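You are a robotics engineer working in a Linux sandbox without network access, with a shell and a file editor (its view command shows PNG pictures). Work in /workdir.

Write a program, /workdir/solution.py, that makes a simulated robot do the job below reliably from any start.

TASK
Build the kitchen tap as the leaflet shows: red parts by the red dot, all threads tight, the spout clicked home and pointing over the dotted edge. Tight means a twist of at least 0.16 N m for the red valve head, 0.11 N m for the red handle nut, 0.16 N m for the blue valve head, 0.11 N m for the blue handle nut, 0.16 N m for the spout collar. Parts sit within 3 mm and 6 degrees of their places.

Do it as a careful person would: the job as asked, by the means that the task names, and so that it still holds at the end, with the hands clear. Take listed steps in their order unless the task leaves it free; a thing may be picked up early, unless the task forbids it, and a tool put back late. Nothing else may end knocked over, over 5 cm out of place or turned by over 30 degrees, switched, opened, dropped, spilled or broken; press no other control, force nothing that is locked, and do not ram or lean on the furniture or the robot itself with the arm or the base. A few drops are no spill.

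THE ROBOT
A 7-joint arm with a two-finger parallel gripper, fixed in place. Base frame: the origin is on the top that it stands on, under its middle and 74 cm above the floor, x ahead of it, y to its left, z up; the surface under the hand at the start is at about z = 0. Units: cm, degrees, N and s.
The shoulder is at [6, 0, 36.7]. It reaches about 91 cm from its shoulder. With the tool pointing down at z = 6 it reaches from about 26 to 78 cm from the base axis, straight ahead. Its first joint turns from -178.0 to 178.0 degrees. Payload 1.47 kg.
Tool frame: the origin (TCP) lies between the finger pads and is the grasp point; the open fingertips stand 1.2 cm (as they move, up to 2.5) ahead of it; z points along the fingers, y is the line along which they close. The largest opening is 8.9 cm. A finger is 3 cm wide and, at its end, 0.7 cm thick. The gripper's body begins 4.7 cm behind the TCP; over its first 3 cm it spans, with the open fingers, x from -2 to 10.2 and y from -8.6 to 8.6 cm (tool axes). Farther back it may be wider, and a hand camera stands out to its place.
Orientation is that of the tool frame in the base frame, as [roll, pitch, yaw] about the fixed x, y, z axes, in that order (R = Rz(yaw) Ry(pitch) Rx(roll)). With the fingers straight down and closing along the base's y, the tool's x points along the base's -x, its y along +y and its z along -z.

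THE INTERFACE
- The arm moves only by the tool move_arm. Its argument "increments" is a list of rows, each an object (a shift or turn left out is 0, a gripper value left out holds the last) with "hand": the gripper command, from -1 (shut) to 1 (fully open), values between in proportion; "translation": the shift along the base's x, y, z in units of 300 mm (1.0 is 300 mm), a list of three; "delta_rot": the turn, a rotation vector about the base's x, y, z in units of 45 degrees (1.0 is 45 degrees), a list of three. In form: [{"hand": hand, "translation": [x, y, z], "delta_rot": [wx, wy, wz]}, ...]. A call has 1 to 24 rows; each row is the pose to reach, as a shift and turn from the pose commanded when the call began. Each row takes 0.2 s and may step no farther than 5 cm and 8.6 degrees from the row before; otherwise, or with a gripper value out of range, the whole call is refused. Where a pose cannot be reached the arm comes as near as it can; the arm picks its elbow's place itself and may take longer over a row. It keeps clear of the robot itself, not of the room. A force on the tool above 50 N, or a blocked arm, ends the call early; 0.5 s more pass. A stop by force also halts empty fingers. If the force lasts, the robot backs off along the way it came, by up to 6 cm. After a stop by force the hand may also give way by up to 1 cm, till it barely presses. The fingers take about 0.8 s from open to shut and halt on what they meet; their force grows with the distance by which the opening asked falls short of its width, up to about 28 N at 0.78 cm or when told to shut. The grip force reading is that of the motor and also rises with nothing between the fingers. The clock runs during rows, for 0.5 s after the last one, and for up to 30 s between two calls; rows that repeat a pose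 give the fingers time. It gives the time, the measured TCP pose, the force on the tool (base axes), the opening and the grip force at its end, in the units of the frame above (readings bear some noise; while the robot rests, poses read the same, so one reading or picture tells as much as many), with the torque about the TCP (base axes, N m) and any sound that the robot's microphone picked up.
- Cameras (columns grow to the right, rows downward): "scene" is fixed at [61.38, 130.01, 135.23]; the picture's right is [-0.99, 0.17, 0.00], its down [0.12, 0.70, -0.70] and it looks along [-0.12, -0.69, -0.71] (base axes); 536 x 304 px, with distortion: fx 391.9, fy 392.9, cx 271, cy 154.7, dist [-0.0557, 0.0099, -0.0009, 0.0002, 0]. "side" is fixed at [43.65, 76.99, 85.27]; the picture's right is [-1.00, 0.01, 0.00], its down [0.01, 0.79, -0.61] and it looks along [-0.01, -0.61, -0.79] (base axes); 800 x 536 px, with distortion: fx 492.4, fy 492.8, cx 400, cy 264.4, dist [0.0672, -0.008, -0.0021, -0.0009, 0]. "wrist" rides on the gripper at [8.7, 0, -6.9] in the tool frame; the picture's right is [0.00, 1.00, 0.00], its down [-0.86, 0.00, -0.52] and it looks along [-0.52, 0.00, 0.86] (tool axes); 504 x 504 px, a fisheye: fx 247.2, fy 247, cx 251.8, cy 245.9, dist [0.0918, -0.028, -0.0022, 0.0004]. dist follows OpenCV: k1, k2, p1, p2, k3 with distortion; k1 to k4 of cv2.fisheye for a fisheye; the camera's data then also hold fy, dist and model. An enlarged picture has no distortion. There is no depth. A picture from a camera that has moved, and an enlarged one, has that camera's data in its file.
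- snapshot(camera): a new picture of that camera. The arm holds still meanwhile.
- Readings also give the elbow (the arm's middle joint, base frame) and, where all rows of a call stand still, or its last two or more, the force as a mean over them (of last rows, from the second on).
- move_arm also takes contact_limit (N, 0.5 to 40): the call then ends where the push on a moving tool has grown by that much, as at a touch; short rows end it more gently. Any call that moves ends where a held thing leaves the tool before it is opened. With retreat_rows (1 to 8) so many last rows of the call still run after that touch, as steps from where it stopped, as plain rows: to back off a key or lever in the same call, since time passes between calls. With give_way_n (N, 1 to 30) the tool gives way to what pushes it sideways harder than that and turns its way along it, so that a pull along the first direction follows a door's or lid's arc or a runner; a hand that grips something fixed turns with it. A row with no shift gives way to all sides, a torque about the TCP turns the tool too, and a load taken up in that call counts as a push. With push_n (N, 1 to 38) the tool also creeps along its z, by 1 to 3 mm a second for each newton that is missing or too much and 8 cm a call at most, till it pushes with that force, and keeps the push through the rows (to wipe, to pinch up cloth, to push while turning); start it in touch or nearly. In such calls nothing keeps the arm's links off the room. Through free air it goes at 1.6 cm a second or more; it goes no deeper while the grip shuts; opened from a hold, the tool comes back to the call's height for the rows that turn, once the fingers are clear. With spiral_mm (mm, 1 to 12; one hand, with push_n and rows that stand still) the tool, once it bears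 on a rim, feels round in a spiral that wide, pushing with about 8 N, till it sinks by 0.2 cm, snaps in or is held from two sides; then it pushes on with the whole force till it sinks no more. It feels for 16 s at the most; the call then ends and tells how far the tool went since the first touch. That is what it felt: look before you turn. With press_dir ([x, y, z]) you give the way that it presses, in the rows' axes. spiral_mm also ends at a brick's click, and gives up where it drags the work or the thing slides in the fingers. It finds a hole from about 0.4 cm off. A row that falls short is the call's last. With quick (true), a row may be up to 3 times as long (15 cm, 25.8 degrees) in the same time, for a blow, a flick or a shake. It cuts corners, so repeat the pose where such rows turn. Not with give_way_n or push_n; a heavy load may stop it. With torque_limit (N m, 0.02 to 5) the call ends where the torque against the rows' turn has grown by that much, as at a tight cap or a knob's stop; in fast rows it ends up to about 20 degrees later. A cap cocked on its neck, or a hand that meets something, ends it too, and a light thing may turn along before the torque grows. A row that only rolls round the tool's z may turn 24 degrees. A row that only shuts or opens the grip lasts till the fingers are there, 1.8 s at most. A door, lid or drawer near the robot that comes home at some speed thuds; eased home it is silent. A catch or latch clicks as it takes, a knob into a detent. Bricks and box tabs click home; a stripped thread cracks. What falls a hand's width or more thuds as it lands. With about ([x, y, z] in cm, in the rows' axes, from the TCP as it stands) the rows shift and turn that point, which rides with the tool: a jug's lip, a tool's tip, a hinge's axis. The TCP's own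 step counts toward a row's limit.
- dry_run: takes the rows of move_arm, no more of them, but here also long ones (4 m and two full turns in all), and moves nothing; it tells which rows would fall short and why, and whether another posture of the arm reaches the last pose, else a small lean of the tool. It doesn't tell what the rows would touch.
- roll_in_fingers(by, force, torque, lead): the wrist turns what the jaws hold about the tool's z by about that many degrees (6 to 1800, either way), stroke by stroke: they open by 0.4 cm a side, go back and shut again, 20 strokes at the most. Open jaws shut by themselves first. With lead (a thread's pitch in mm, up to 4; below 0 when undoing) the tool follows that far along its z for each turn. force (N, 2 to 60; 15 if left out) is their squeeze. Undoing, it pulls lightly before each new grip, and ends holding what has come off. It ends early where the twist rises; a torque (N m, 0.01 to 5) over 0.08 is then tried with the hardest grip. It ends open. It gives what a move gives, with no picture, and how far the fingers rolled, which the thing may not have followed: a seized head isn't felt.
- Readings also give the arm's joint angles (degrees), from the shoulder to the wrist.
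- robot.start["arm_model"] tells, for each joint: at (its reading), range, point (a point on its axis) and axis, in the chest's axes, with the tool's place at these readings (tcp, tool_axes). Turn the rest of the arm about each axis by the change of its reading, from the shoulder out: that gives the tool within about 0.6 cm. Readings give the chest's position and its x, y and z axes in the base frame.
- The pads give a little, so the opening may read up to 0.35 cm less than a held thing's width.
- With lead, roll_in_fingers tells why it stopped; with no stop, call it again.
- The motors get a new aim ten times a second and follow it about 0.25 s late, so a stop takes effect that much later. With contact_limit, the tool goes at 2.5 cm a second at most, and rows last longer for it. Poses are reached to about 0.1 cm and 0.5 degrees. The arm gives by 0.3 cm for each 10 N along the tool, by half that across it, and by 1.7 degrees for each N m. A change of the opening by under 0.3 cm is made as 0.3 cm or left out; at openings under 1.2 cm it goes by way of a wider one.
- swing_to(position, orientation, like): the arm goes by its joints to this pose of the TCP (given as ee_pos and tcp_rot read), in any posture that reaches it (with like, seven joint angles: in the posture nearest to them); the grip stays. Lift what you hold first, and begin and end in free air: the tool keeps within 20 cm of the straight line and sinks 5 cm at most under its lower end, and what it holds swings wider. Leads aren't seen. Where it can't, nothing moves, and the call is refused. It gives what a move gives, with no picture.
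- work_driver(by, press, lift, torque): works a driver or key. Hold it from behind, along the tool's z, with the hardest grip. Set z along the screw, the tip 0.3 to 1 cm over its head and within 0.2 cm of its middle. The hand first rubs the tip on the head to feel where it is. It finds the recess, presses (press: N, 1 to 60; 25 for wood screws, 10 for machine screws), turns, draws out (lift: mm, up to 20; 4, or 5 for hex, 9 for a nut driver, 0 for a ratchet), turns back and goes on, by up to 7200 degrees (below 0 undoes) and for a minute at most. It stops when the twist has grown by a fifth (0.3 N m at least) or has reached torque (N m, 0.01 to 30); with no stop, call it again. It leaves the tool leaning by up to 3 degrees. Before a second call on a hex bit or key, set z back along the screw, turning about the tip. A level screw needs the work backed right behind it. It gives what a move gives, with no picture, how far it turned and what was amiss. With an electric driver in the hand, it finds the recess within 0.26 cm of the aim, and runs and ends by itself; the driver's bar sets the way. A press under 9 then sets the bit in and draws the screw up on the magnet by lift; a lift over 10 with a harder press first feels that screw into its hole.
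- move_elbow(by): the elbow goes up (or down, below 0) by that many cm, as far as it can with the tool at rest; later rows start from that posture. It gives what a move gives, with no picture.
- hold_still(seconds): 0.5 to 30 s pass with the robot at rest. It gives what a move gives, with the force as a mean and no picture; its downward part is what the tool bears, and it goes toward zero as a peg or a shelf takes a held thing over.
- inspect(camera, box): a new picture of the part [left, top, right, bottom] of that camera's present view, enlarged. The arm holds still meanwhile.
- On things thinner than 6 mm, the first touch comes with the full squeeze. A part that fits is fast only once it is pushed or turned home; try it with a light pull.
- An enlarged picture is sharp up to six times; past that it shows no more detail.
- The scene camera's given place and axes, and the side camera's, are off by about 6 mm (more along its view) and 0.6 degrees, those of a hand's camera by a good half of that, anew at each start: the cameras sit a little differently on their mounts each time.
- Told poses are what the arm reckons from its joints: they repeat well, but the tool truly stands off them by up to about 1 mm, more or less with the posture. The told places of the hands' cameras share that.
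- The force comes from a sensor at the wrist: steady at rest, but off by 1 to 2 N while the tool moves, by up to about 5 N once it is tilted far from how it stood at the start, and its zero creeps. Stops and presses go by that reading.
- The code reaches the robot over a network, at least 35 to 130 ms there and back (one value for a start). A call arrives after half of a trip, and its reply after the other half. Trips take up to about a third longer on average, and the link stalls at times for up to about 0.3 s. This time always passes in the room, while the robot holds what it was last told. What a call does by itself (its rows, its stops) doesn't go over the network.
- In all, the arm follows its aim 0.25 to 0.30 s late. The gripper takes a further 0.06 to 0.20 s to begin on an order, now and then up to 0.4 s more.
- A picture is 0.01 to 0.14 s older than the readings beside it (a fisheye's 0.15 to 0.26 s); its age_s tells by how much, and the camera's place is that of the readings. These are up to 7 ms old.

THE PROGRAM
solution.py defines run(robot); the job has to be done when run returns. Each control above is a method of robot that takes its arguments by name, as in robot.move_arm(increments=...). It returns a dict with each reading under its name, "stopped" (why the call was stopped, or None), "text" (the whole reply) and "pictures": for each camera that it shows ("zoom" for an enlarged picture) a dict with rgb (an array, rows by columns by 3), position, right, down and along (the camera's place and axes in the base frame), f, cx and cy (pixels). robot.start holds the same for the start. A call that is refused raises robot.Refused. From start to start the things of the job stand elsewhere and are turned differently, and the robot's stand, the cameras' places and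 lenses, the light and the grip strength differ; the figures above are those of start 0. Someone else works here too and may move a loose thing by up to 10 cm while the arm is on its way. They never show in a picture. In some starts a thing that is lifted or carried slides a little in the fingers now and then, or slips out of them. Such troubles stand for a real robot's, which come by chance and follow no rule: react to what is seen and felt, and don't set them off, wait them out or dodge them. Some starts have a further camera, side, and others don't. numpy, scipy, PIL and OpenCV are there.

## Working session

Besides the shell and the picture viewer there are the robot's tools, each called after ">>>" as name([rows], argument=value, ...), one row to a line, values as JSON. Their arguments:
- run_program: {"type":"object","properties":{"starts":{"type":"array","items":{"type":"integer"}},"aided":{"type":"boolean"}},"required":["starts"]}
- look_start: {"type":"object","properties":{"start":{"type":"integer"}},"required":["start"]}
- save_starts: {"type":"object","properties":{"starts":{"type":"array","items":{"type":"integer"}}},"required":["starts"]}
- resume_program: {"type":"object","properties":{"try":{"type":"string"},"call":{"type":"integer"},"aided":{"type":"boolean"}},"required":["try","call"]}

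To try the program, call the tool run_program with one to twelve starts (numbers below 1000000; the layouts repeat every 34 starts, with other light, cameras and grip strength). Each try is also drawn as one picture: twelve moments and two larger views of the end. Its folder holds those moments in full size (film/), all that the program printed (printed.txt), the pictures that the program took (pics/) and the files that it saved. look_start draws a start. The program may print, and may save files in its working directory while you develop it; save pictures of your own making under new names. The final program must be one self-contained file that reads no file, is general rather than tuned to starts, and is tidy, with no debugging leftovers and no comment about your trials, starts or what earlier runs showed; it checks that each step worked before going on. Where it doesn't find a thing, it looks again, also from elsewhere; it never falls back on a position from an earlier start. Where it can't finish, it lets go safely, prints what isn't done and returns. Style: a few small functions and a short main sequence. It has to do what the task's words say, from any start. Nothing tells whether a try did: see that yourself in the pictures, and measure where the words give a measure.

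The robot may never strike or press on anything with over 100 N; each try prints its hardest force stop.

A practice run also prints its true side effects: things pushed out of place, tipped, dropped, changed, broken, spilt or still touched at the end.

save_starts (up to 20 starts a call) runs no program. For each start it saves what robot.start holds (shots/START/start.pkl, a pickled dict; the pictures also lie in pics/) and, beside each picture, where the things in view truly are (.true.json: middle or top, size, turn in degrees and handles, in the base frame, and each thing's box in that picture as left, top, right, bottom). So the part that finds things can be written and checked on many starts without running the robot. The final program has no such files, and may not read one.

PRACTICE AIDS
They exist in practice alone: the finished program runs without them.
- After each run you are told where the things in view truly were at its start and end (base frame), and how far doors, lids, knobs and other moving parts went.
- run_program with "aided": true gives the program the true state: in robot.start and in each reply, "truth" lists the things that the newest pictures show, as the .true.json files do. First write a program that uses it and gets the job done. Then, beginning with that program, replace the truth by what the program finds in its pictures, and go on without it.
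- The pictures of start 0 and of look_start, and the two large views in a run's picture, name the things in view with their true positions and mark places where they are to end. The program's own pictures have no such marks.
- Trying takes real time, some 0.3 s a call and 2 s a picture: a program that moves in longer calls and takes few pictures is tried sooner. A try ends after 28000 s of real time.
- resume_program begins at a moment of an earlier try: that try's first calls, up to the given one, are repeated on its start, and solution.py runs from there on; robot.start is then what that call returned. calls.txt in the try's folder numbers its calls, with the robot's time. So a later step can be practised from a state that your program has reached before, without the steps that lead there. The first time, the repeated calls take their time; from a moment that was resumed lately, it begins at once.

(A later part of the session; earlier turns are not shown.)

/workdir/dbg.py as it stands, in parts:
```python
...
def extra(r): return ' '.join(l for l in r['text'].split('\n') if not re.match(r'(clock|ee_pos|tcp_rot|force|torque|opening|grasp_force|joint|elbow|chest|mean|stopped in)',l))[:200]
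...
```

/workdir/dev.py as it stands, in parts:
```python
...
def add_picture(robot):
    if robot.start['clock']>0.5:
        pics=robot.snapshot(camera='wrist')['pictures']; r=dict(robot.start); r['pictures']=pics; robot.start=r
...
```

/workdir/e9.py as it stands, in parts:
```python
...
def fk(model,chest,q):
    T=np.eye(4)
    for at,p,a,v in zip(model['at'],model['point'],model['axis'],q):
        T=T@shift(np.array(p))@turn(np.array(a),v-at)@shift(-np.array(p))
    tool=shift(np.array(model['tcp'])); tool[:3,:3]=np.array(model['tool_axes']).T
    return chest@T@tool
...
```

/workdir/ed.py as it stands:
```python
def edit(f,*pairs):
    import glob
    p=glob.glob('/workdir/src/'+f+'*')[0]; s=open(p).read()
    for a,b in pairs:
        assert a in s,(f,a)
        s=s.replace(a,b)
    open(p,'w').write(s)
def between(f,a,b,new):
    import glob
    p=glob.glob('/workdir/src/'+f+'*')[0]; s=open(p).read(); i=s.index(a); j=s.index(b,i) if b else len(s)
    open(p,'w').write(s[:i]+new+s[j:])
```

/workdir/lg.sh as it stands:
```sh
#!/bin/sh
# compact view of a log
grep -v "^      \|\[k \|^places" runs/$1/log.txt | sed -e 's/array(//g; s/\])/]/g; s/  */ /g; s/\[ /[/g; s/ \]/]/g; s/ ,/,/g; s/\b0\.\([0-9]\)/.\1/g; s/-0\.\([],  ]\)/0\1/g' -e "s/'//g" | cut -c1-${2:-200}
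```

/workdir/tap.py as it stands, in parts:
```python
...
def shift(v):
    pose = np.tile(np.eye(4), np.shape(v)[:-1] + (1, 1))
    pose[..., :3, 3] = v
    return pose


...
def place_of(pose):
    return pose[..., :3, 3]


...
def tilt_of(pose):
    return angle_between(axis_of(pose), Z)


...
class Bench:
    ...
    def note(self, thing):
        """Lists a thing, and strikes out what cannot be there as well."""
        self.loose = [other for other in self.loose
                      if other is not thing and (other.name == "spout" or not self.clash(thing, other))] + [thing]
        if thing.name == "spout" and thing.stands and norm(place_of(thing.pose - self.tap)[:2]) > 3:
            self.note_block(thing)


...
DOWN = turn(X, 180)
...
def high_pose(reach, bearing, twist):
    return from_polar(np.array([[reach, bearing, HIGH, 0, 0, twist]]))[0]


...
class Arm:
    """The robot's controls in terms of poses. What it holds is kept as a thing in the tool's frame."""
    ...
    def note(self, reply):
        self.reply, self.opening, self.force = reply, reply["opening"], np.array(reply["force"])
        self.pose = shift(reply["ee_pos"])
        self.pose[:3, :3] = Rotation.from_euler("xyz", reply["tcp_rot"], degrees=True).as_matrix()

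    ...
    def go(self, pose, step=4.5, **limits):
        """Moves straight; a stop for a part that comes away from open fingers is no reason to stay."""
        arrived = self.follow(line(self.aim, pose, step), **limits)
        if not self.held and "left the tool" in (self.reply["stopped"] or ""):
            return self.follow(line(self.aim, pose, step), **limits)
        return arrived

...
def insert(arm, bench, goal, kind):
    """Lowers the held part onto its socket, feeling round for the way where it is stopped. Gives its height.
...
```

>>> run_program(starts=[56])

```text
start 56: the program ran to its end; ended at 42 s after 29 calls; force stops 0; side effects: none; picture: runs/023_start56/film.png
truly, at the start (base frame, cm): chrome rosette middle [32.6, 72.2, 1.8], turned 8.0 degrees; fibre gasket middle [17.0, 67.2, 2.2], turned -90.0 degrees; chrome rosette middle [35.2, 59.7, 1.8], turned 13.0 degrees; fibre gasket middle [17.0, 59.7, 2.2], turned -90.0 degrees; chrome rosette middle [33.0, 51.2, 1.8], turned -90.0 degrees; fibre gasket middle [17.0, 52.2, 2.2], turned -90.0 degrees; valve plunger middle [21.0, 64.2, 3.1], turned -131.0 degrees; chrome shroud middle [21.0, 26.6, 2.8], turned -93.0 degrees; cross handle middle [25.0, 8.8, 2.0], turned -90.0 degrees; valve plunger middle [24.4, 57.9, 3.1], turned -78.0 degrees; chrome shroud middle [36.6, -3.3, 4.0], turned -91.0 degrees; cross handle middle [25.0, -0.2, 2.0], turned -90.0 degrees; red valve head middle [18.7, 37.6, 1.3], turned -67.0 degrees; red handle nut middle [37.1, 5.6, 2.0], turned 86.0 degrees; blue valve head middle [25.4, 48.5, 2.3], turned -129.0 degrees; blue handle nut middle [17.3, 1.8, 2.0], turned -90.0 degrees
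truly, at the end (base frame, cm): chrome rosette middle [32.6, 72.2, 1.8], turned 8.0 degrees; fibre gasket middle [17.0, 67.2, 2.2], turned -90.0 degrees; chrome rosette middle [35.2, 59.7, 1.8], turned 13.0 degrees; fibre gasket middle [17.0, 59.7, 2.2], turned -90.0 degrees; chrome rosette middle [33.0, 51.2, 1.8], turned -90.0 degrees; fibre gasket middle [17.0, 52.2, 2.2], turned -90.0 degrees; valve plunger middle [21.0, 64.2, 3.1], turned -131.0 degrees; chrome shroud middle [21.0, 26.6, 2.8], turned -93.0 degrees; cross handle middle [25.0, 8.8, 2.0], turned -90.0 degrees; valve plunger middle [24.4, 57.9, 3.1], turned -78.0 degrees; chrome shroud middle [36.6, -3.3, 4.0], turned -91.0 degrees; cross handle middle [25.0, -0.2, 2.0], turned -90.0 degrees; red valve head middle [18.7, 37.6, 1.3], turned -67.0 degrees; red handle nut middle [37.1, 5.6, 2.0], turned 86.0 degrees; blue valve head middle [25.4, 48.5, 2.3], turned -129.0 degrees; blue handle nut middle [17.3, 1.8, 2.0], turned -90.0 degrees
8.9, 60.6, 7.8, -70.0] 1.5 None err [ 0.1 -0.   0. ] 
  hop ok [ 97.7  -6.7  -6.6 147.1  89.6 -26.2 -58.7] -> [94.3, -6.9, -3.3, 147.4, 89.2, -25.8, -58.1] 1.4 None err [-0.  -0.   0.1] 
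try ok [ 80 -10   0 120   0  70   0] -> [74.7, -5.5, 5.1, 114.2, 0.4, 71.2, -0.2] 2.9 None err [-0. -0.  0.] 
  hop ok [ 86.2  -6.1  -0.8 130.7  45.   22.5 -29.4] -> [79.7, -6.0, 5.5, 130.4, 45.9, 23.3, -30.1] 1.7 None err [ 0. -0. -0.] 
  hop ok [ 97.7  -6.7  -6.6 147.1  89.6 -26.2 -58.7] -> [93.5, -6.9, -2.7, 147.4, 89.2, -25.5, -58.2] 1.8 None err [ 0.  -0.   0.1] 
try ok [ 71 -10   0 120   0  70   0] -> [63.6, -5.5, 7.2, 114.3, 0.8, 71.1, -0.6] 2.7 None err [-0.  0.  0.] 
  hop ok [ 80.7  -6.1   0.3 130.7  45.2  22.4 -29.7] -> [79.4, -6.1, 1.5, 130.7, 46.1, 22.6, -30.5] 1.9 None err [-0.  -0.1 -0. ] 
  hop ok [ 97.7  -6.7  -6.6 147.1  89.6 -26.2 -58.7] -> [93.4, -6.7, -2.3, 147.3, 89.1, -25.9, -57.8] 1.7 None err [ 0. -0. -0.] 
  hop ok [ 87.1  -9.8  -1.7 142.2  66.8  -1.4 -43.3] -> [85.9, -9.6, -0.3, 142.0, 68.5, -1.5, -44.7] 1.3 None err [-0.   0.  -0.1] 
  hop ok [ 80.8 -12.9  -1.1 137.2  44.5  23.1 -28.9] -> [77.5, -12.8, 2.0, 136.9, 45.4, 23.5, -29.3] 1.3 None err [0.  0.  0.1] 
  hop ok [ 74.5 -15.9  -0.6 132.1  22.3  47.5 -14.5] -> [70.2, -16.0, 3.3, 132.1, 24.1, 47.8, -15.9] 1.3 None err [-0. -0. -0.] 
  hop ok [ 68.2 -19.    0.  127.    0.   72.    0. ] -> [69.8, -19.1, -1.4, 127.2, -0.5, 71.7, 0.3] 1.2 None err [ 0.  0. -0.] 
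  hop ok [ 46.5 -19.1  -0.9 127.1  -0.3  71.8   0.2] -> [45.5, -18.9, -0.1, 127.0, 0.1, 71.9, -0.3] 1.3 None err [ 0.  0. -0.] 
  hop ok [ 23.3 -19.   -0.5 127.1  -0.2  71.9   0.1] -> [23.1, -19.0, -0.3, 126.9, 0.0, 72.0, -0.2] 2.1 None err [-0.   0.1  0. ] 
  hop ok [  0. -19.  -0. 127.   0.  72.   0.] -> [0.0, -19.1, 0.0, 127.0, 0.1, 71.9, 0.0] 1.2 None err [ 0. -0. -0.] 
to [33.7 16.  38. ] [32.  30.  38.  -0.1  0.3 -0.1]
  hop REFUSED [-32.6 -49.8  24.2 128.6  26.6  92.5 -28.4] it found no way there; nothing moved
  hop REFUSED [-65.2 -80.4  48.5 130.2  53.  113.1 -56.8] it found no way there; nothing moved
try ok [ 30 -10   0 120   0  70   0] -> [28.9, -31.0, 0.7, 136.7, 0.4, 74.6, -0.4] 2.3 None err [ 0.1 -0.1  0. ] 
  hop REFUSED [-18.1 -55.7  24.6 133.4  26.7  93.8 -28.6] it found no way there; nothing moved
  hop REFUSED [-65.2 -80.4  48.5 130.2  53.  113.1 -56.8] it found no way there; nothing moved
  hop ok [ 29.8 -19.    0.  127.    0.   72.    0. ] -> [28.6, -18.9, 1.1, 126.8, 0.3, 72.2, -0.3] 1.3 None err [ 0.1 -0.   0. ]
```

```bash
cd /workdir && head -c 5000 runs/023_start56/printed.txt; grep -n "swing" runs/022_start56/calls.txt runs/022_start67/calls.txt | cut -c1-300
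```

```text
{'at': [66.89, -23.29, 6.29, 133.71, 2.66, 69.52, -108.25], 'range': [[-175.0, 175.0], [-116.0, 118.0], [-175.0, 175.0], [-3.0, 181.0], [-175.0, 175.0], [-95.0, 178.0], [-175.0, 175.0]], 'point': [[6.0, 0.0, 0.0], [6.0, 0.0, 0.0], [1.45, -10.65, 26.92], [2.81, -6.02, 28.98], [13.36, 27.13, 24.22], [13.36, 27.13, 24.22], [15.74, 34.34, 14.52]], 'axis': [[0.0, 0.0, 1.0], [-0.9198, 0.3924, 0.0], [-0.1551, -0.3636, 0.9185], [-0.9538, 0.2974, -0.0433], [0.2933, 0.8894, -0.3506], [-0.9497, 0.3132, 0.0002], [-0.0004, -0.0007, -1.0]], 'slides': [False, False, False, False, False, False, False], 'tcp': [15.73, 34.33, -0.46], 'tool_axes': [[-1.0, 0.0001, 0.0004], [0.0001, 1.0, -0.0007], [-0.0004, -0.0007, -1.0]]}
{'chest position': [0.0, 0.02, 36.71], 'chest axes': [[1.0, 0.0, 0.0], [0.0, 1.0, 0.0], [0.0, 0.0, 1.0]]}
fk [[ 0.  -0.  -0.  -0. ]
 [-0.  -0.   0.   0.1]
 [ 0.   0.  -0.   0. ]
 [ 0.   0.   0.   0. ]]
  hop ok [ 50.2 -22.2   4.7 132.    2.   70.1 -81.2] -> [49.7, -22.2, 5.1, 131.9, 2.3, 70.3, -81.3] 1.5 None err [ 0.  -0.   0.1] 
  hop ok [ 33.5 -21.1   3.1 130.3   1.4  70.8 -54.1] -> [33.4, -21.1, 3.0, 130.3, 1.6, 70.8, -54.3] 1.5 None err [ 0.  -0.1 -0. ] 
  hop ok [ 16.7 -20.1   1.6 128.7   0.7  71.4 -27.1] -> [17.0, -19.9, 1.3, 128.5, 0.5, 71.4, -26.9] 1.3 None err [ 0.1 -0.1  0. ] 
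  hop ok [  0. -19.   0. 127.   0.  72.   0.] -> [0.3, -18.9, -0.4, 126.8, 0.1, 72.1, 0.1] 1.4 None err [ 0. -0.  0.] 
to [22.8 42.  30.3] [ 45.3  68.2  30.3 -11.2 -44.5 -17.8]
  hop ok [ 49.  -12.8  -3.5 136.9  44.9  22.9 -29.3] -> [47.2, -12.7, -1.7, 136.7, 44.8, 23.2, -28.7] 1.7 None err [0.  0.1 0.1] 
  hop ok [ 97.7  -6.7  -6.6 147.1  89.6 -26.2 -58.7] -> [94.6, -6.8, -3.6, 147.0, 90.1, -25.8, -59.2] 1.8 None err [-0. -0.  0.] 
try ok [ 71 -10   0 120   0  70 -90] -> [72.5, 12.3, -1.7, 93.0, 0.4, 74.8, -90.2] 2.8 None err [0. 0. 0.] 
  hop ok [ 80.9   6.   -3.3 111.   30.1  41.1 -79.7] -> [73.3, 5.9, 4.6, 111.2, 29.0, 40.7, -78.7] 1.4 None err [-0.1 -0.  -0. ] 
  hop ok [ 89.3  -0.4  -5.  129.1  59.9   7.5 -69.2] -> [74.9, -0.4, 9.3, 128.9, 60.6, 7.8, -70.0] 1.5 None err [ 0.1 -0.   0. ] 
  hop ok [ 97.7  -6.7  -6.6 147.1  89.6 -26.2 -58.7] -> [94.3, -6.9, -3.3, 147.4, 89.2, -25.8, -58.1] 1.4 None err [-0.  -0.   0.1] 
try ok [ 80 -10   0 120   0  70   0] -> [74.7, -5.5, 5.1, 114.2, 0.4, 71.2, -0.2] 2.9 None err [-0. -0.  0.] 
  hop ok [ 86.2  -6.1  -0.8 130.7  45.   22.5 -29.4] -> [79.7, -6.0, 5.5, 130.4, 45.9, 23.3, -30.1] 1.7 None err [ 0. -0. -0.] 
  hop ok [ 97.7  -6.7  -6.6 147.1  89.6 -26.2 -58.7] -> [93.5, -6.9, -2.7, 147.4, 89.2, -25.5, -58.2] 1.8 None err [ 0.  -0.   0.1] 
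try ok [ 71 -10   0 120   0  70   0] -> [63.6, -5.5, 7.2, 114.3, 0.8, 71.1, -0.6] 2.7 None err [-0.  0.  0.] 
  hop ok [ 80.7  -6.1   0.3 130.7  45.2  22.4 -29.7] -> [79.4, -6.1, 1.5, 130.7, 46.1, 22.6, -30.5] 1.9 None err [-0.  -0.1 -0. ] 
  hop ok [ 97.7  -6.7  -6.6 147.1  89.6 -26.2 -58.7] -> [93.4, -6.7, -2.3, 147.3, 89.1, -25.9, -57.8] 1.7 None err [ 0. -0. -0.] 
  hop ok [ 87.1  -9.8  -1.7 142.2  66.8  -1.4 -43.3] -> [85.9, -9.6, -0.3, 142.0, 68.5, -1.5, -44.7] 1.3 None err [-0.   0.  -0.1] 
  hop ok [ 80.8 -12.9  -1.1 137.2  44.5  23.1 -28.9] -> [77.5, -12.8, 2.0, 136.9, 45.4, 23.5, -29.3] 1.3 None err [0.  0.  0.1] 
  hop ok [ 74.5 -15.9  -0.6 132.1  22.3  47.5 -14.5] -> [70.2, -16.0, 3.3, 132.1, 24.1, 47.8, -15.9] 1.3 None err [-0. -0. -0.] 
  hop ok [ 68.2 -19.    0.  127.    0.   72.    0. ] -> [69.8, -19.1, -1.4, 127.2, -0.5, 71.7, 0.3] 1.2 None err [ 0.  0. -0.] 
  hop ok [ 46.5 -19.1  -0.9 127.1  -0.3  71.8   0.2] -> [45.5, -18.9, -0.1, 127.0, 0.1, 71.9, -0.3] 1.3 None err [ 0.  0. -0.] 
  hop ok [ 23.3 -19.   -0.5 127.1  -0.2  71.9   0.1] -> [23.1, -19.0, -0.3, 126.9, 0.0, 72.0, -0.2] 2.1 None err [-0.   0.1  0. ] 
  hop ok [  0. -19.  -0. 127.   0.  72.   0.] -> [0.0, -19.1, 0.0, 127.0, 0.1, 71.9, 0.0] 1.2 None err [ 0. -0. -0.] 
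to [33.7 16.  38. ] [32.  30.  38.  -0.1  0.3 -0.1]
  hop REFUSED [-32.6 -49.8  24.2 128.6  26.6  92.5 -28.4] it found no way there; nothing moved
  hop REFUSED [-65.2 -80.4  48.5 130.2  53.  113.1 -56.8] it found no way there; nothing moved
try ok [ 30 -10   0 120   0  70   0] -> [28.9, -31.0, 0.7, 136.7, 0.4, 74.6, -0.4] 2.3 None err [ 0.1 -0.1  0. ] 
  hop REFUSED [-18.1 -55.7  24.6 133.4  26.7  93.8 -28.6] it found no way there; nothing moved
  hop REFUSED [-65.2 -80.4  48.5 130.2  53.  113.1 -56.8] it found no way there; nothing moved
  hop ok [ 29.8 -19.    0.  127.    0.   72.    0. ] -> [28.6, -18.9, 1.1, 126.8, 0.3, 72.2, -0.3] 1.3 None err [ 0.1 -0.   0. ] 
runs/022_start56/calls.txt:12:12 18.2 s swing_to
runs/022_start56/calls.txt:17:17 25.9 s swing_to
runs/022_start56/calls.txt:124:124 89.9 s swing_to
runs/022_start56/calls.txt:143:143 98.9 s swing_to
runs/022_start56/calls.txt:724:724 863.8 s swing_to
runs/022_start67/calls.txt:3:3 3.6 s swing_to
runs/022_start67/calls.txt:62:62 53.6 s swing_to
runs/022_start67/calls.txt:106:106 74.7 s swing_to
runs/022_start67/calls.txt:128:128 84.6 s swing_to
runs/022_start67/calls.txt:666:666 695.7 s swing_to
```

```bash
cd /workdir && cat > s44.py <<'EOF'
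import glob,re
for f in sorted(glob.glob('runs/0[12]*/log.txt')):
    held=False; L=open(f).read().split('\n')
    for i,l in enumerate(L):
        if l.startswith('  gripped'): held=True
        if l.startswith(('  set down','  felt','  rolled','==','  examined')): held=False
        if 'swing from' in l and (held or 'swung' not in L[i+1]): print(f[5:16],'held' if held else 'free',l.strip(),'|',L[i+1].strip()[:80])
EOF
./py s44.py | cut -c1-200 | tail -40; grep -n -i "refus" runs/022_start56/calls.txt | head; sed -n 685,725p runs/022_start56/calls.txt
```

```text
021_start37 held swing from [-39.6, -22.8, -33.7, 126.3, -13.0, 73.7, 11.6] | swung to [-76.3, -18.8, -2.3, 127.2, -0.9, 71.6, 0.7] None
021_start37 held swing from [-104.9, -36.0, -27.6, 136.2, -16.0, 77.0, -8.8] | swung to [-135.9, -31.4, -3.2, 137.0, -2.0, 74.3, -23.2] None
021_start37 held swing from [-72.3, -41.9, 38.2, 135.4, 25.0, 81.0, -49.7] | swung to [-20.5, -31.2, -0.6, 136.9, -0.3, 74.3, -24.7] None
021_start37 held swing from [4.8, -3.7, 25.1, 111.9, 1.6, 71.1, -26.0] | swung to [21.8, -3.3, 8.5, 111.9, 0.5, 71.1, -25.2] None
021_start37 held swing from [-26.1, -35.4, -31.7, 134.7, -18.0, 77.0, 42.0] | swung to [-65.4, -29.1, -0.7, 135.5, -0.3, 73.5, 25.2] None
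021_start37 held swing from [-31.9, -12.0, 41.0, 117.6, 8.3, 72.0, -6.9] | swung to [11.9, -8.7, 0.8, 117.6, 0.0, 71.3, 0.0] None
021_start37 held swing from [-37.5, -37.6, -31.2, 136.2, -18.9, 77.9, -6.5] | swung to [-75.4, -31.1, -1.9, 136.8, -1.1, 74.4, -23.7] None
021_start37 held swing from [-107.0, -35.2, -25.8, 136.3, -15.1, 76.6, -10.1] | swung to [-135.7, -31.3, -3.4, 137.0, -2.0, 74.2, -23.1] None
021_start37 held swing from [-127.1, 11.8, 25.1, 94.8, -4.9, 74.7, 28.7] | swung to [-102.3, 10.7, -2.8, 95.0, 0.8, 74.4, 24.5] None
021_start37 held swing from [-64.3, -29.0, 27.2, 132.2, 13.2, 74.4, 12.6] | swung to [-32.0, -25.3, 0.6, 132.6, 0.2, 72.6, 24.8] None
021_start37 held swing from [5.6, 1.4, 29.9, 106.7, -0.9, 72.1, 25.7] | swung to [5.6, 1.5, 29.9, 106.7, -0.9, 72.1, 25.7] None
021_start37 held swing from [14.8, 19.4, 35.6, 87.1, -11.3, 77.4, 7.5] | swung to [42.6, 16.1, 1.6, 87.9, -0.6, 76.0, 0.5] None
021_start37 held swing from [-11.6, -38.0, -32.4, 135.9, -19.5, 78.3, 19.2] | swung to [-53.1, -31.1, -0.2, 136.9, -0.1, 74.2, 0.1] None
021_start37 held swing from [-75.7, -11.1, -29.3, 118.4, -5.6, 71.4, 4.7] | swung to [-103.7, -9.5, -3.6, 118.4, -0.5, 71.2, 0.4] None
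021_start40 held swing from [67.9, 32.6, 47.4, 73.7, -23.4, 83.4, -11.9] | swung to [97.9, 25.4, 2.7, 74.5, -1.0, 80.1, -24.6] None
021_start40 held swing from [27.8, -43.1, -39.2, 135.4, -26.2, 81.7, 1.3] | swung to [-24.1, -31.3, -0.8, 137.0, -0.3, 74.1, -24.8] None
021_start40 held swing from [4.7, -7.7, -36.8, 114.9, -5.0, 71.4, 29.1] | swung to [-33.6, -6.1, -0.5, 114.9, -0.2, 71.2, 25.1] None
021_start40 held swing from [-9.3, -39.4, 34.7, 135.8, 21.7, 79.2, -21.8] | swung to [36.1, -31.2, 0.1, 136.9, 0.1, 74.2, -0.1] None
021_start42 held swing from [-59.6, -36.8, 29.6, 136.2, 17.5, 77.4, -42.3] | swung to [-20.8, -31.4, -0.7, 137.0, -0.5, 74.2, -24.4] None
021_start42 held swing from [18.8, 28.1, 28.6, 73.7, -13.1, 81.6, -17.6] | swung to [38.1, 25.4, 1.4, 74.5, -0.8, 80.1, -24.6] None
021_start42 held swing from [26.5, -35.7, -27.6, 136.0, -16.4, 77.3, 16.5] | swung to [-8.8, -31.1, -0.3, 136.9, -0.1, 74.2, 0.2] None
021_start43 held swing from [-58.9, -36.8, 28.8, 136.4, 17.4, 77.3, -42.0] | swung to [-21.9, -31.2, 0.1, 136.9, 0.1, 74.3, -25.2] None
021_start43 held swing from [3.7, -3.8, 26.1, 112.0, 1.7, 71.2, -26.4] | swung to [19.6, -3.3, 10.7, 111.9, 0.6, 71.2, -25.4] None
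022_start56 held swing from [97.7, -6.7, -6.6, 147.1, 89.6, -26.2, -58.7] | swing from [97.7, -6.7, -6.6, 147.1, 89.6, -26.2, -58.7]
022_start56 held swing from [97.7, -6.7, -6.6, 147.1, 89.6, -26.2, -58.7] | swing from [97.7, -6.7, -6.6, 147.1, 89.6, -26.2, -58.7]
022_start56 held swing from [97.7, -6.7, -6.6, 147.1, 89.6, -26.2, -58.7] | dry [97.7, -6.7, -6.6, 147.1, 89.6, -26.2, -58.7] [54. 71. 38. -0. -0. 90.] row 
022_start56 held swing from [12.0, -30.3, 47.3, 126.3, 22.3, 76.3, -20.1] | swung to [68.9, -19.0, 0.5, 127.3, 0.5, 71.6, -0.4] None
022_start57 held swing from [-105.9, -35.4, -26.7, 136.1, -15.4, 76.9, -9.6] | swung to [-135.7, -31.2, -3.6, 136.8, -1.8, 74.4, -23.2] None
022_start57 held swing from [-88.8, -37.3, 30.6, 136.1, 18.3, 77.7, -43.2] | swung to [-48.1, -31.0, -1.2, 136.7, -0.6, 74.5, -24.4] None
022_start57 held swing from [45.1, -44.7, 40.5, 135.5, 27.4, 82.0, -52.5] | swung to [97.3, -31.0, 2.1, 136.7, 1.2, 74.5, -26.1] None
022_start57 held swing from [-106.7, -35.6, -26.2, 136.5, -15.1, 76.6, 40.1] | swung to [-134.6, -31.3, -4.3, 136.9, -2.4, 74.3, 27.5] None
022_start57 held swing from [-97.6, -14.0, 28.3, 121.1, 7.0, 71.4, 18.7] | swung to [-68.5, -12.2, 2.1, 121.1, 0.5, 71.1, 24.9] None
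022_start57 held swing from [-105.2, -36.1, -27.3, 136.5, -16.0, 76.7, 15.8] | swung to [-135.9, -31.3, -3.2, 137.0, -2.0, 74.1, 1.8] None
022_start57 held swing from [-93.5, -19.9, 37.2, 123.7, 12.8, 73.3, -11.1] | swung to [-49.1, -15.5, -1.5, 124.2, -0.2, 71.5, 0.2] None
022_start64 free swing from [-135.7, -31.3, -3.4, 136.9, -1.9, 74.4, -23.3] | swing from [-135.7, -31.3, -3.4, 136.9, -1.9, 74.4, -23.3]
022_start64 free swing from [-136.9, -5.1, -3.0, 113.9, -0.2, 71.4, 0.2] | swing from [-136.9, -5.1, -3.0, 113.9, -0.2, 71.4, 0.2]
022_start64 free swing from [-136.9, -5.4, -3.0, 114.2, -0.2, 71.2, 0.0] | swing from [-136.9, -5.4, -3.0, 114.2, -0.2, 71.2, 0.0]
022_start64 free swing from [-136.9, -5.4, -3.0, 114.2, -0.2, 71.2, 0.0] | swing from [-136.9, -5.4, -3.0, 114.2, -0.2, 71.2, 0.0]
022_start67 held swing from [-65.2, -80.4, 48.5, 130.2, 53.0, 113.1, -56.8] | dry [-65.2, -80.4, 48.5, 130.2, 53.0, 113.1, -56.8] [30. 30. 12. -0.  0.  0.] ro
022_start67 held swing from [-74.1, -79.7, 53.4, 120.6, 60.4, 114.5, -54.5] | swung to [29.2, -18.9, 0.6, 127.3, 0.2, 71.6, 0.0] None
685 811.6 s dry_run
686 811.7 s dry_run
687 814.9 s move_arm
688 816.2 s move_elbow
689 817.2 s hold_still
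690 817.3 s inspect
691 821.1 s move_arm
692 821.9 s move_arm
693 822.9 s move_arm
694 824.1 s move_arm
695 825.3 s move_arm
696 825.4 s dry_run
697 827.0 s dry_run
698 827.1 s dry_run
699 827.1 s dry_run
700 828.8 s move_arm
701 828.8 s dry_run
702 830.2 s move_arm
703 830.3 s dry_run
704 831.7 s move_arm
705 831.8 s dry_run
706 833.1 s move_arm
707 833.2 s dry_run
708 834.6 s move_arm
709 834.8 s dry_run
710 834.9 s dry_run
711 835.2 s dry_run
712 836.7 s dry_run
713 836.8 s dry_run
714 837.2 s dry_run
715 838.7 s dry_run
716 838.8 s dry_run
717 844.2 s move_arm
718 849.6 s move_arm
719 854.0 s move_arm
720 855.2 s move_arm
721 856.9 s move_arm
722 856.9 s dry_run
723 861.9 s move_arm
724 863.8 s swing_to
725 864.8 s hold_still
```

```bash
cd /workdir && ./lg.sh 022_start56 150 | head -30; sed -n 143,200p runs/022_start56/calls.txt | tr '\n' ';'
```

```text
tap seen .12
tap seen .17
 swing from [-3.0, -21.6, -27.5, 127.0, -10.3, 72.7, 9.2]
 swung to [-33.7, -18.9, -1.1, 127.3, -.3, 71.6, .3] None
tap seen .12
 swing from [18.3, -27.5, 43.1, 126.5, 18.9, 75.1, -17.2]
 swung to [68.1, -19.0, 1.8, 127.3, .6, 71.7, -.6] None
tap seen .39
tap [32.12 30. 0.] 89.89 .6 6 17 mount [-.39 -.13 -.44] [.09 .28 .33]
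 swing from [21.2, -35.6, -26.0, 136.5, -15.4, 76.6, 15.3]
 swung to [-10.6, -31.5, -1.1, 137.1, -.6, 74.1, .6] None
 swing from [-44.5, -35.0, -26.6, 136.0, -15.3, 77.1, 15.2]
 swung to [-76.1, -31.2, -1.8, 136.9, -1.1, 74.2, 1.0] None
sheets [([28.9, -11.11], .58), ([-15.2, -35.73], .02)]
spout .46
== rosette -1 clock 99.9 real 369
 examined rosette [29.68 -2.96 1.74] [(rosette, .7, 0, .05), (rosette, .46, 179, .03), (collar, .17, 5, 1.01), (collar, .18, 23, .27)]
 bedded .73 [0. 0. .01] .7 .7
 last look [35.12 59.7 1.71] moved [-.02 0. .01] .64 .7 hold [0 0. 1.74] tool [66.42 64. 3.46 -.16 .18 -4.01] True
 gripped 5.45 27.3 off [.06 .01 .03] F [.2 -.3 .4]
 in hand ([-.01, -.07, -.01], [0, 0., 0.], .56) ([-.06, -.07, .03], [0., 0, 0], .55) 
 peck [0. 0.] height 4.67 off [-.02 -.02] F [.6 1. 2.7]
 felt rosette 4.69 off [.03 -.02] open 3.95
== rosette 0 clock 200.4 real 468
 examined rosette [21.2 -.77 1.76] [(rosette, .6, 0, .06), (rosette, .45, 179, .03), (shroud, .19, 100, 1.48)]
 bedded .69 [0. 0 0.] .6 .59
 last look [32.91 51.19 1.7] moved [-.01 .01 -.01] .64 .66 hold [0 0. 1.74] tool [57.84 62.28 3.44 -.38 .27 -2.29] True
 gripped 5.6 27.5 off [-.03 0 .01] F [-.1 .1 0.]
 in hand ([0., -.07, .02], [0., 0., 0], .63) ([-.04, -.05, .06], [0., 0, 0], .57) 
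 peck [0. 0.] height 4.66 off [.04 .02] F [-.2 -.1 -.3]
143 98.9 s swing_to;144 99.9 s hold_still;145 100.0 s inspect;146 100.1 s inspect;147 100.2 s inspect;148 130.2 s dry_run;149 136.5 s move_arm;150 140.9 s move_arm;151 142.2 s move_elbow;152 143.3 s hold_still;153 143.3 s inspect;154 143.4 s dry_run;155 145.2 s move_arm;156 146.3 s hold_still;157 146.3 s inspect;158 148.4 s move_arm;159 150.5 s dry_run;160 150.5 s dry_run;161 152.6 s move_arm;162 153.6 s hold_still;163 153.7 s inspect;164 157.5 s move_arm;165 158.3 s move_arm;166 159.1 s move_arm;167 160.8 s move_arm;168 162.1 s move_arm;169 162.1 s dry_run;170 166.6 s move_arm;171 167.6 s hold_still;172 167.7 s inspect;173 168.6 s move_arm;174 169.4 s move_arm;175 170.2 s move_arm;176 171.0 s move_arm;177 171.8 s move_arm;178 172.7 s move_arm;179 173.5 s move_arm;180 174.3 s move_arm;181 175.1 s move_arm;182 175.9 s move_arm;183 176.7 s move_arm;184 177.6 s move_arm;185 178.4 s move_arm;186 179.2 s move_arm;187 180.0 s move_arm;188 180.8 s move_arm;189 181.6 s move_arm;190 182.4 s move_arm;191 183.2 s move_arm;192 184.1 s move_arm;193 184.8 s move_arm;194 185.7 s move_arm;195 186.5 s move_arm;196 187.3 s move_arm;197 188.1 s move_arm;198 188.9 s move_arm;199 189.7 s move_arm;200 190.9 s move_arm;
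```

```bash
cd /workdir && cat > e10.py <<'EOF'
import sys; sys.path.insert(0,'/workdir')
from tap import *
from e9 import fk
import dev, pickle
np.set_printoptions(precision=1,suppress=True,linewidth=200)
def run(robot):
    dev.add_picture(robot)
    m={'at': [66.89, -23.29, 6.29, 133.71, 2.66, 69.52, -108.25], 'point': [[6.0, 0.0, 0.0], [6.0, 0.0, 0.0], [1.45, -10.65, 26.92], [2.81, -6.02, 28.98], [13.36, 27.13, 24.22], [13.36, 27.13, 24.22], [15.74, 34.34, 14.52]], 'axis': [[0.0, 0.0, 1.0], [-0.9198, 0.3924, 0.0], [-0.1551, -0.3636, 0.9185], [-0.9538, 0.2974, -0.0433], [0.2933, 0.8894, -0.3506], [-0.9497, 0.3132, 0.0002], [-0.0004, -0.0007, -1.0]], 'tcp': [15.73, 34.33, -0.46], 'tool_axes': [[-1.0, 0.0001, 0.0004], [0.0001, 1.0, -0.0007], [-0.0004, -0.0007, -1.0]]}
    chest=shift(np.array([0,.02,36.71]))
    arm=Arm(robot); arm.asked=0
    def sw(pose,like,tag=''):
        c=arm.reply['clock']
        try:
            arm.note(robot.swing_to(position=place_of(pose).tolist(),orientation=Rotation.from_matrix(pose[:3,:3]).as_euler('xyz',True).tolist(),like=[float(v) for v in like])); arm.aim=arm.pose
            print(tag,'ok',np.array(like),'->',arm.reply['joint angles'],round(arm.reply['clock']-c,1),arm.reply['stopped'],arm.opening,extra(arm.reply)); return True
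        except robot.Refused as e: print(tag,'REFUSED',np.array(like),place_of(pose),str(e)[:400]); return False
    def hops(q,step=30):
        q0=np.array(arm.reply['joint angles']); n=int(abs(q-q0).max()/step)+1
        for k in range(1,n+1):
            qk=q0+(q-q0)*k/n; P=fk(m,chest,qk)
            if P[2,3]<25: print('low',P[:3,3])
            sw(P,qk,'  hop')
    print(arm.reply['joint angles'],arm.opening,place_of(arm.pose))
    arm.go(shift(Z*30)@arm.aim)
    q=np.array([97.7,-6.7,-6.6,147.1,89.6,-26.2,-58.7]); hops(q,50)
    for r,b,t in [(54,71,90),(45,80,0),(45,71,0)]:
        if sw(high_pose(r,b,t),[b,-10,0,120,0,70,-t],'try'): hops(q,50)
    hops(np.array([70,-19,0,127,0,72,0.]))
    for b in (0,-70,-140,-40,100):
        sw(high_pose(45,b,0),[b,-10,0,120,0,70,0],'bearing')
EOF
cp e10.py solution.py
```

```text
(no output)
```

>>> resume_program(try="022_start56", call=168)

```text
start 56: the program ran to its end; ended at 198 s after 22 calls; force stops 0; side effects: tap rose1 is still touched; picture: runs/024_start56/film.png
truly, at the start (base frame, cm): chrome rosette middle [32.6, 72.2, 1.8], turned 8.0 degrees; fibre gasket middle [17.0, 67.2, 2.2], turned -90.0 degrees; chrome rosette middle [35.2, 59.7, 1.8], turned 13.0 degrees; fibre gasket middle [17.0, 59.7, 2.2], turned -90.0 degrees; chrome rosette middle [33.0, 51.2, 1.8], turned -90.0 degrees; fibre gasket middle [17.0, 52.2, 2.2], turned -90.0 degrees; valve plunger middle [21.0, 64.2, 3.1], turned -131.0 degrees; chrome shroud middle [21.0, 26.6, 2.8], turned -93.0 degrees; cross handle middle [25.0, 8.8, 2.0], turned -90.0 degrees; valve plunger middle [24.4, 57.9, 3.1], turned -78.0 degrees; chrome shroud middle [36.6, -3.3, 4.0], turned -91.0 degrees; cross handle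 middle [25.0, -0.2, 2.0], turned -90.0 degrees; red valve head middle [18.7, 37.6, 1.3], turned -67.0 degrees; red handle nut middle [37.1, 5.6, 2.0], turned 86.0 degrees; blue valve head middle [25.4, 48.5, 2.3], turned -129.0 degrees; blue handle nut middle [17.3, 1.8, 2.0], turned -90.0 degrees
truly, at the end (base frame, cm): chrome rosette middle [32.6, 72.2, 1.8], turned 8.0 degrees; fibre gasket middle [17.0, 67.2, 2.2], turned -90.0 degrees; chrome rosette middle [-1.9, 44.3, 36.2], turned 53.0 degrees; fibre gasket middle [17.0, 59.7, 2.2], turned -90.0 degrees; chrome rosette middle [33.0, 51.2, 1.8], turned -90.0 degrees; fibre gasket middle [17.0, 52.2, 2.2], turned -90.0 degrees; valve plunger middle [21.0, 64.2, 3.1], turned -131.0 degrees; chrome shroud middle [21.0, 26.6, 2.8], turned -93.0 degrees; cross handle middle [25.0, 8.8, 2.0], turned -90.0 degrees; valve plunger middle [24.4, 57.9, 3.1], turned -78.0 degrees; chrome shroud middle [36.6, -3.3, 4.0], turned -91.0 degrees; cross handle middle [25.0, -0.2, 2.0], turned -90.0 degrees; red valve head middle [18.7, 37.6, 1.3], turned -67.0 degrees; red handle nut middle [37.1, 5.6, 2.0], turned 86.0 degrees; blue valve head middle [25.4, 48.5, 2.3], turned -129.0 degrees; blue handle nut middle [17.3, 1.8, 2.0], turned -90.0 degrees
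[57.9, 61.6, 9.1, 70.8, -10.8, 48.6, 9.4] 5.45 [35.1 59.6  4.4]
  hop ok [ 71.4  27.2   5.7  83.   24.4  48.5 -14.7] -> [70.0, 27.3, 7.6, 83.1, 23.2, 48.1, -14.2] 1.5 None 5.45 
  hop ok [ 84.5  10.3  -0.5 115.1  57.   11.1 -36.7] -> [81.9, 10.2, 2.3, 115.3, 54.8, 10.7, -34.8] 1.7 None 5.45 
  hop REFUSED [ 97.7  -6.7  -6.6 147.1  89.6 -26.2 -58.7] [22.8 42.  30.3] it found no way there; nothing moved
try ok [ 71 -10   0 120   0  70 -90] -> [70.3, 12.3, 0.8, 92.9, -0.3, 74.9, -89.8] 2.7 None 5.45 
  hop ok [ 79.4   6.   -1.7 111.   29.7  41.2 -79.4] -> [71.0, 6.1, 7.1, 110.9, 28.4, 40.7, -78.5] 1.5 None 5.45 
  hop ok [ 88.6  -0.4  -4.1 129.   59.6   7.5 -69.1] -> [73.2, -0.4, 11.3, 129.1, 58.5, 7.3, -67.9] 1.6 None 5.45 
  hop REFUSED [ 97.7  -6.7  -6.6 147.1  89.6 -26.2 -58.7] [22.8 42.  30.3] it found no way there; nothing moved
try ok [ 80 -10   0 120   0  70   0] -> [75.9, -5.3, 3.8, 114.0, 0.5, 71.2, -0.4] 2.5 None 5.45 
  hop ok [ 86.8  -6.   -1.4 130.6  45.   22.5 -29.6] -> [81.4, -6.0, 3.9, 130.4, 46.4, 22.8, -30.4] 1.9 None 5.45 
  hop REFUSED [ 97.7  -6.7  -6.6 147.1  89.6 -26.2 -58.7] [22.8 42.  30.3] it found no way there; nothing moved
try ok [ 71 -10   0 120   0  70   0] -> [68.6, -5.5, 2.3, 114.3, 0.1, 71.0, 0.1] 1.9 None 5.45 
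  hop ok [ 83.2  -6.1  -2.1 130.7  44.9  22.4 -29.3] -> [76.3, -6.0, 4.4, 130.3, 46.3, 23.2, -30.3] 1.8 None 5.45 
  hop REFUSED [ 97.7  -6.7  -6.6 147.1  89.6 -26.2 -58.7] [22.8 42.  30.3] it found no way there; nothing moved
  hop ok [ 73.2 -12.5   2.2 128.7  23.1  47.6 -15.2] -> [70.3, -12.6, 4.9, 128.5, 23.8, 47.9, -15.5] 1.4 None 5.45 
  hop ok [ 70. -19.   0. 127.   0.  72.   0.] -> [68.7, -18.8, 1.1, 126.8, 0.5, 72.2, -0.7] 1.3 None 5.45 
bearing ok [  0 -10   0 120   0  70   0] -> [2.7, -5.4, -2.7, 114.2, -0.2, 71.2, 0.1] 2.3 None 5.45 
bearing ok [-70 -10   0 120   0  70   0] -> [-65.7, -5.3, -4.1, 114.0, -0.5, 71.4, 0.4] 2.1 None 5.45 
bearing ok [-140  -10    0  120    0   70    0] -> [-135.2, -5.5, -4.7, 114.2, -0.5, 71.2, 0.1] 2.1 None 5.45 
bearing ok [-40 -10   0 120   0  70   0] -> [-44.0, -5.5, 3.7, 114.3, 0.5, 71.0, -0.3] 3.5 None 5.45 
bearing ok [100 -10   0 120   0  70   0] -> [94.9, -5.7, 4.8, 114.5, 0.7, 71.1, -0.4] 3.6 None 5.45
```

```bash
cd /workdir && cat > s45.py <<'EOF'
from tap import *
from e9 import fk
m={'at': [66.89, -23.29, 6.29, 133.71, 2.66, 69.52, -108.25], 'point': [[6.0, 0.0, 0.0], [6.0, 0.0, 0.0], [1.45, -10.65, 26.92], [2.81, -6.02, 28.98], [13.36, 27.13, 24.22], [13.36, 27.13, 24.22], [15.74, 34.34, 14.52]], 'axis': [[0.0, 0.0, 1.0], [-0.9198, 0.3924, 0.0], [-0.1551, -0.3636, 0.9185], [-0.9538, 0.2974, -0.0433], [0.2933, 0.8894, -0.3506], [-0.9497, 0.3132, 0.0002], [-0.0004, -0.0007, -1.0]], 'tcp': [15.73, 34.33, -0.46], 'tool_axes': [[-1.0, 0.0001, 0.0004], [0.0001, 1.0, -0.0007], [-0.0004, -0.0007, -1.0]]}
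chest=shift(np.array([0,.02,36.71]))
R=[97.7,-6.7,-6.6,147.1,89.6,-26.2,-58.7]
def show(a,b,tag):
    P=[fk(m,chest,np.array(a)+(np.array(b)-np.array(a))*t) for t in np.linspace(0,1,9)]
    print(tag,np.array([tilt_of(p@DOWN) for p in P]).round(1),'z',np.array([p[2,3] for p in P]).round(1))
show([70.0, 27.3, 7.6, 83.1, 23.2, 48.1, -14.2],[81.9, 10.2, 2.3, 115.3, 54.8, 10.7, -34.8],'ok')
show([81.9, 10.2, 2.3, 115.3, 54.8, 10.7, -34.8],R,'ref')
show([81.9, 10.2, 2.3, 115.3, 54.8, 10.7, -34.8],[70.3, 12.3, 0.8, 92.9, -0.3, 74.9, -89.8],'ok')
show([71.0, 6.1, 7.1, 110.9, 28.4, 40.7, -78.5],[73.2, -0.4, 11.3, 129.1, 58.5, 7.3, -67.9],'ok')
show([73.2, -0.4, 11.3, 129.1, 58.5, 7.3, -67.9],R,'ref')
show([73.2, -0.4, 11.3, 129.1, 58.5, 7.3, -67.9],[75.9, -5.3, 3.8, 114.0, 0.5, 71.2, -0.4],'ok')
show([81.4, -6.0, 3.9, 130.4, 46.4, 22.8, -30.4],R,'ref')
show(R,[75.9, -5.3, 3.8, 114.0, 0.5, 71.2, -0.4],'ref022')
EOF
./py s45.py
```

```text
ok [31.4 34.6 37.6 40.2 42.6 44.7 46.5 47.9 49. ] z [37.1 37.4 37.8 38.  38.1 38.2 38.1 37.8 37.5]
ref [49.  49.7 50.1 50.2 49.9 49.2 48.3 47.2 45.9] z [37.5 37.  36.3 35.6 34.7 33.7 32.6 31.5 30.3]
ok [49.  46.  42.  36.9 30.9 24.  16.4  8.3  0.2] z [37.5 38.  38.2 38.1 37.8 37.6 37.4 37.5 38. ]
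ok [31.7 34.8 37.5 40.  42.2 44.1 45.6 46.8 47.8] z [37.9 38.  38.  38.  37.9 37.7 37.4 37.  36.6]
ref [47.8 48.4 48.8 48.9 48.7 48.3 47.7 46.9 45.9] z [36.6 36.  35.4 34.7 33.9 33.  32.1 31.2 30.3]
ok [47.8 45.3 41.6 36.8 31.  24.3 16.8  8.7  0.2] z [36.6 37.3 37.7 37.7 37.6 37.4 37.3 37.5 38.1]
ref [42.  44.6 46.5 47.7 48.3 48.2 47.7 46.9 45.9] z [37.5 37.1 36.5 35.8 34.8 33.8 32.6 31.4 30.3]
ref022 [45.9 47.7 48.2 46.4 41.8 34.4 24.7 13.1  0.2] z [30.3 32.6 34.8 36.5 37.4 37.5 37.4 37.3 38.1]
```

```bash
cd /workdir && ./py - <<'EOF'
s=open('e10.py').read()
s=s[:s.index("    q=np.array([97.7")]+'''    q=np.array([97.7,-6.7,-6.6,147.1,89.6,-26.2,-58.7]); home=np.array([70,-19,0,127,0,72,0.]); hops(home,90); print('fine'); hops(q,12)
    print('direct'); sw(high_pose(45,71,0),[71,-10,0,120,0,70,0],'try')
    print('back'); hops(home,12)
    print('other')
    for q in ([70,-19,0,147,0,10,0],[70,-19,0,147,0,-10,0],[70,-19,0,147,0,10,0],[70,-19,0,147,40,10,0],[70,-19,0,147,-40,10,0],[70,-19,0,127,-40,72,0],[70,-19,0,127,40,72,0],[70,-19,0,127,0,72,0],[70,-19,0,127,0,110,0],[70,-19,0,127,0,30,0]):
        sw(fk(m,chest,q),q,'t')
'''
open('e11.py','w').write(s)
EOF
cp e11.py solution.py
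```

```text
(no output)
```

>>> resume_program(try="022_start56", call=168)

```text
start 56: the program ran to its end; ended at 204 s after 32 calls; force stops 0; side effects: tap rose1 is still touched; picture: runs/025_start56/film.png
truly, at the start (base frame, cm): chrome rosette middle [32.6, 72.2, 1.8], turned 8.0 degrees; fibre gasket middle [17.0, 67.2, 2.2], turned -90.0 degrees; chrome rosette middle [35.2, 59.7, 1.8], turned 13.0 degrees; fibre gasket middle [17.0, 59.7, 2.2], turned -90.0 degrees; chrome rosette middle [33.0, 51.2, 1.8], turned -90.0 degrees; fibre gasket middle [17.0, 52.2, 2.2], turned -90.0 degrees; valve plunger middle [21.0, 64.2, 3.1], turned -131.0 degrees; chrome shroud middle [21.0, 26.6, 2.8], turned -93.0 degrees; cross handle middle [25.0, 8.8, 2.0], turned -90.0 degrees; valve plunger middle [24.4, 57.9, 3.1], turned -78.0 degrees; chrome shroud middle [36.6, -3.3, 4.0], turned -91.0 degrees; cross handle middle [25.0, -0.2, 2.0], turned -90.0 degrees; red valve head middle [18.7, 37.6, 1.3], turned -67.0 degrees; red handle nut middle [37.1, 5.6, 2.0], turned 86.0 degrees; blue valve head middle [25.4, 48.5, 2.3], turned -129.0 degrees; blue handle nut middle [17.3, 1.8, 2.0], turned -90.0 degrees
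truly, at the end (base frame, cm): chrome rosette middle [32.6, 72.2, 1.8], turned 8.0 degrees; fibre gasket middle [17.0, 67.2, 2.2], turned -90.0 degrees; chrome rosette middle [24.5, 50.6, 48.4], turned 15.0 degrees; fibre gasket middle [17.0, 59.7, 2.2], turned -90.0 degrees; chrome rosette middle [33.0, 51.2, 1.8], turned -90.0 degrees; fibre gasket middle [17.0, 52.2, 2.2], turned -90.0 degrees; valve plunger middle [21.0, 64.2, 3.1], turned -131.0 degrees; chrome shroud middle [21.0, 26.6, 2.8], turned -93.0 degrees; cross handle middle [25.0, 8.8, 2.0], turned -90.0 degrees; valve plunger middle [24.4, 57.9, 3.1], turned -78.0 degrees; chrome shroud middle [36.6, -3.3, 4.0], turned -91.0 degrees; cross handle middle [25.0, -0.2, 2.0], turned -90.0 degrees; red valve head middle [18.7, 37.6, 1.3], turned -67.0 degrees; red handle nut middle [37.1, 5.6, 2.0], turned 86.0 degrees; blue valve head middle [25.4, 48.5, 2.3], turned -129.0 degrees; blue handle nut middle [17.3, 1.8, 2.0], turned -90.0 degrees
9.9, 61.6, 7.0, -40.6] 1.0 None 5.45 
  hop ok [ 91.3  -9.4  -4.9 142.6  69.8  -4.3 -45.7] -> [87.9, -9.4, -1.7, 142.8, 68.1, -4.1, -43.9] 1.0 None 5.45 
  hop ok [ 94.5  -8.1  -5.8 144.8  79.7 -15.3 -52.2] -> [87.1, -8.3, 1.0, 146.0, 75.0, -14.4, -47.4] 1.1 None 5.45 
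  hop ok [ 97.7  -6.7  -6.6 147.1  89.6 -26.2 -58.7] -> [92.9, -6.6, -1.9, 147.0, 89.9, -25.7, -58.6] 1.0 None 5.45 
direct
try REFUSED [ 71 -10   0 120   0  70   0] [20.7 42.5 38. ] it found no way there; nothing moved
back
  hop ok [ 90.4  -8.   -1.7 144.8  79.9 -14.8 -52.1] -> [91.9, -7.6, -3.0, 144.1, 81.9, -15.3, -53.9] 1.9 None 5.45 
  hop ok [ 87.8  -9.4  -1.5 142.6  69.9  -4.  -45.6] -> [86.8, -9.2, -0.3, 142.5, 70.2, -4.1, -45.9] 1.0 None 5.45 
  hop ok [ 85.3 -10.7  -1.3 140.3  59.9   6.9 -39.1] -> [83.2, -10.7, 0.6, 140.2, 60.9, 7.6, -39.8] 1.0 None 5.45 
  hop ok [ 82.7 -12.1  -1.1 138.1  49.9  17.7 -32.6] -> [80.2, -12.0, 1.4, 138.0, 51.6, 17.9, -33.7] 1.0 None 5.45 
  hop ok [ 80.2 -13.5  -0.8 135.9  40.   28.6 -26. ] -> [76.9, -13.5, 2.2, 135.6, 40.9, 29.3, -26.4] 1.0 None 5.45 
  hop ok [ 77.6 -14.9  -0.6 133.7  30.   39.4 -19.5] -> [77.3, -14.9, -0.3, 133.6, 30.0, 39.6, -19.3] 1.0 None 5.45 
  hop ok [ 75.1 -16.2  -0.4 131.4  20.   50.3 -13. ] -> [73.8, -16.4, 0.8, 131.6, 20.3, 50.2, -13.2] 1.1 None 5.45 
  hop ok [ 72.5 -17.6  -0.2 129.2  10.   61.1  -6.5] -> [73.1, -17.6, -0.7, 129.2, 9.6, 61.2, -6.3] 1.0 None 5.45 
  hop ok [ 70. -19.  -0. 127.   0.  72.  -0.] -> [69.1, -19.0, 0.7, 126.9, 0.3, 72.2, -0.2] 1.0 None 5.45 
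other
t ok [ 70 -19   0 147   0  10   0] -> [68.9, -19.0, 1.4, 147.1, 2.2, 9.8, -1.9] 2.0 None 5.45 
t ok [ 70 -19   0 147   0 -10   0] -> [70.2, -18.9, 0.4, 146.9, 2.6, -9.9, -2.3] 1.2 None 5.45 
t ok [ 70 -19   0 147   0  10   0] -> [68.5, -19.0, 1.8, 147.1, 2.3, 10.0, -1.9] 1.2 None 5.45 
t ok [ 70 -19   0 147  40  10   0] -> [69.7, -19.0, 0.4, 147.1, 40.7, 9.7, -0.6] 1.6 None 5.45 
t ok [ 70 -19   0 147 -40  10   0] -> [68.4, -19.1, 1.7, 147.2, -38.4, 9.7, -0.9] 2.4 None 5.45 
t ok [ 70 -19   0 127 -40  72   0] -> [66.8, -19.0, 2.7, 127.0, -39.0, 71.5, -0.8] 2.0 None 5.45 
t ok [ 70 -19   0 127  40  72   0] -> [69.5, -19.1, 0.4, 127.2, 40.4, 71.9, -0.3] 2.3 None 5.45 
t ok [ 70 -19   0 127   0  72   0] -> [68.3, -18.9, 1.4, 127.0, 0.7, 71.9, -0.5] 1.6 None 5.45 
t ok [ 70 -19   0 127   0 110   0] -> [66.6, -19.1, 3.0, 127.0, 0.4, 110.0, -0.8] 1.6 None 5.45 
t ok [ 70 -19   0 127   0  30   0] -> [66.5, -18.8, 3.1, 126.7, 1.9, 30.4, -1.3] 2.3 None 5.45
```

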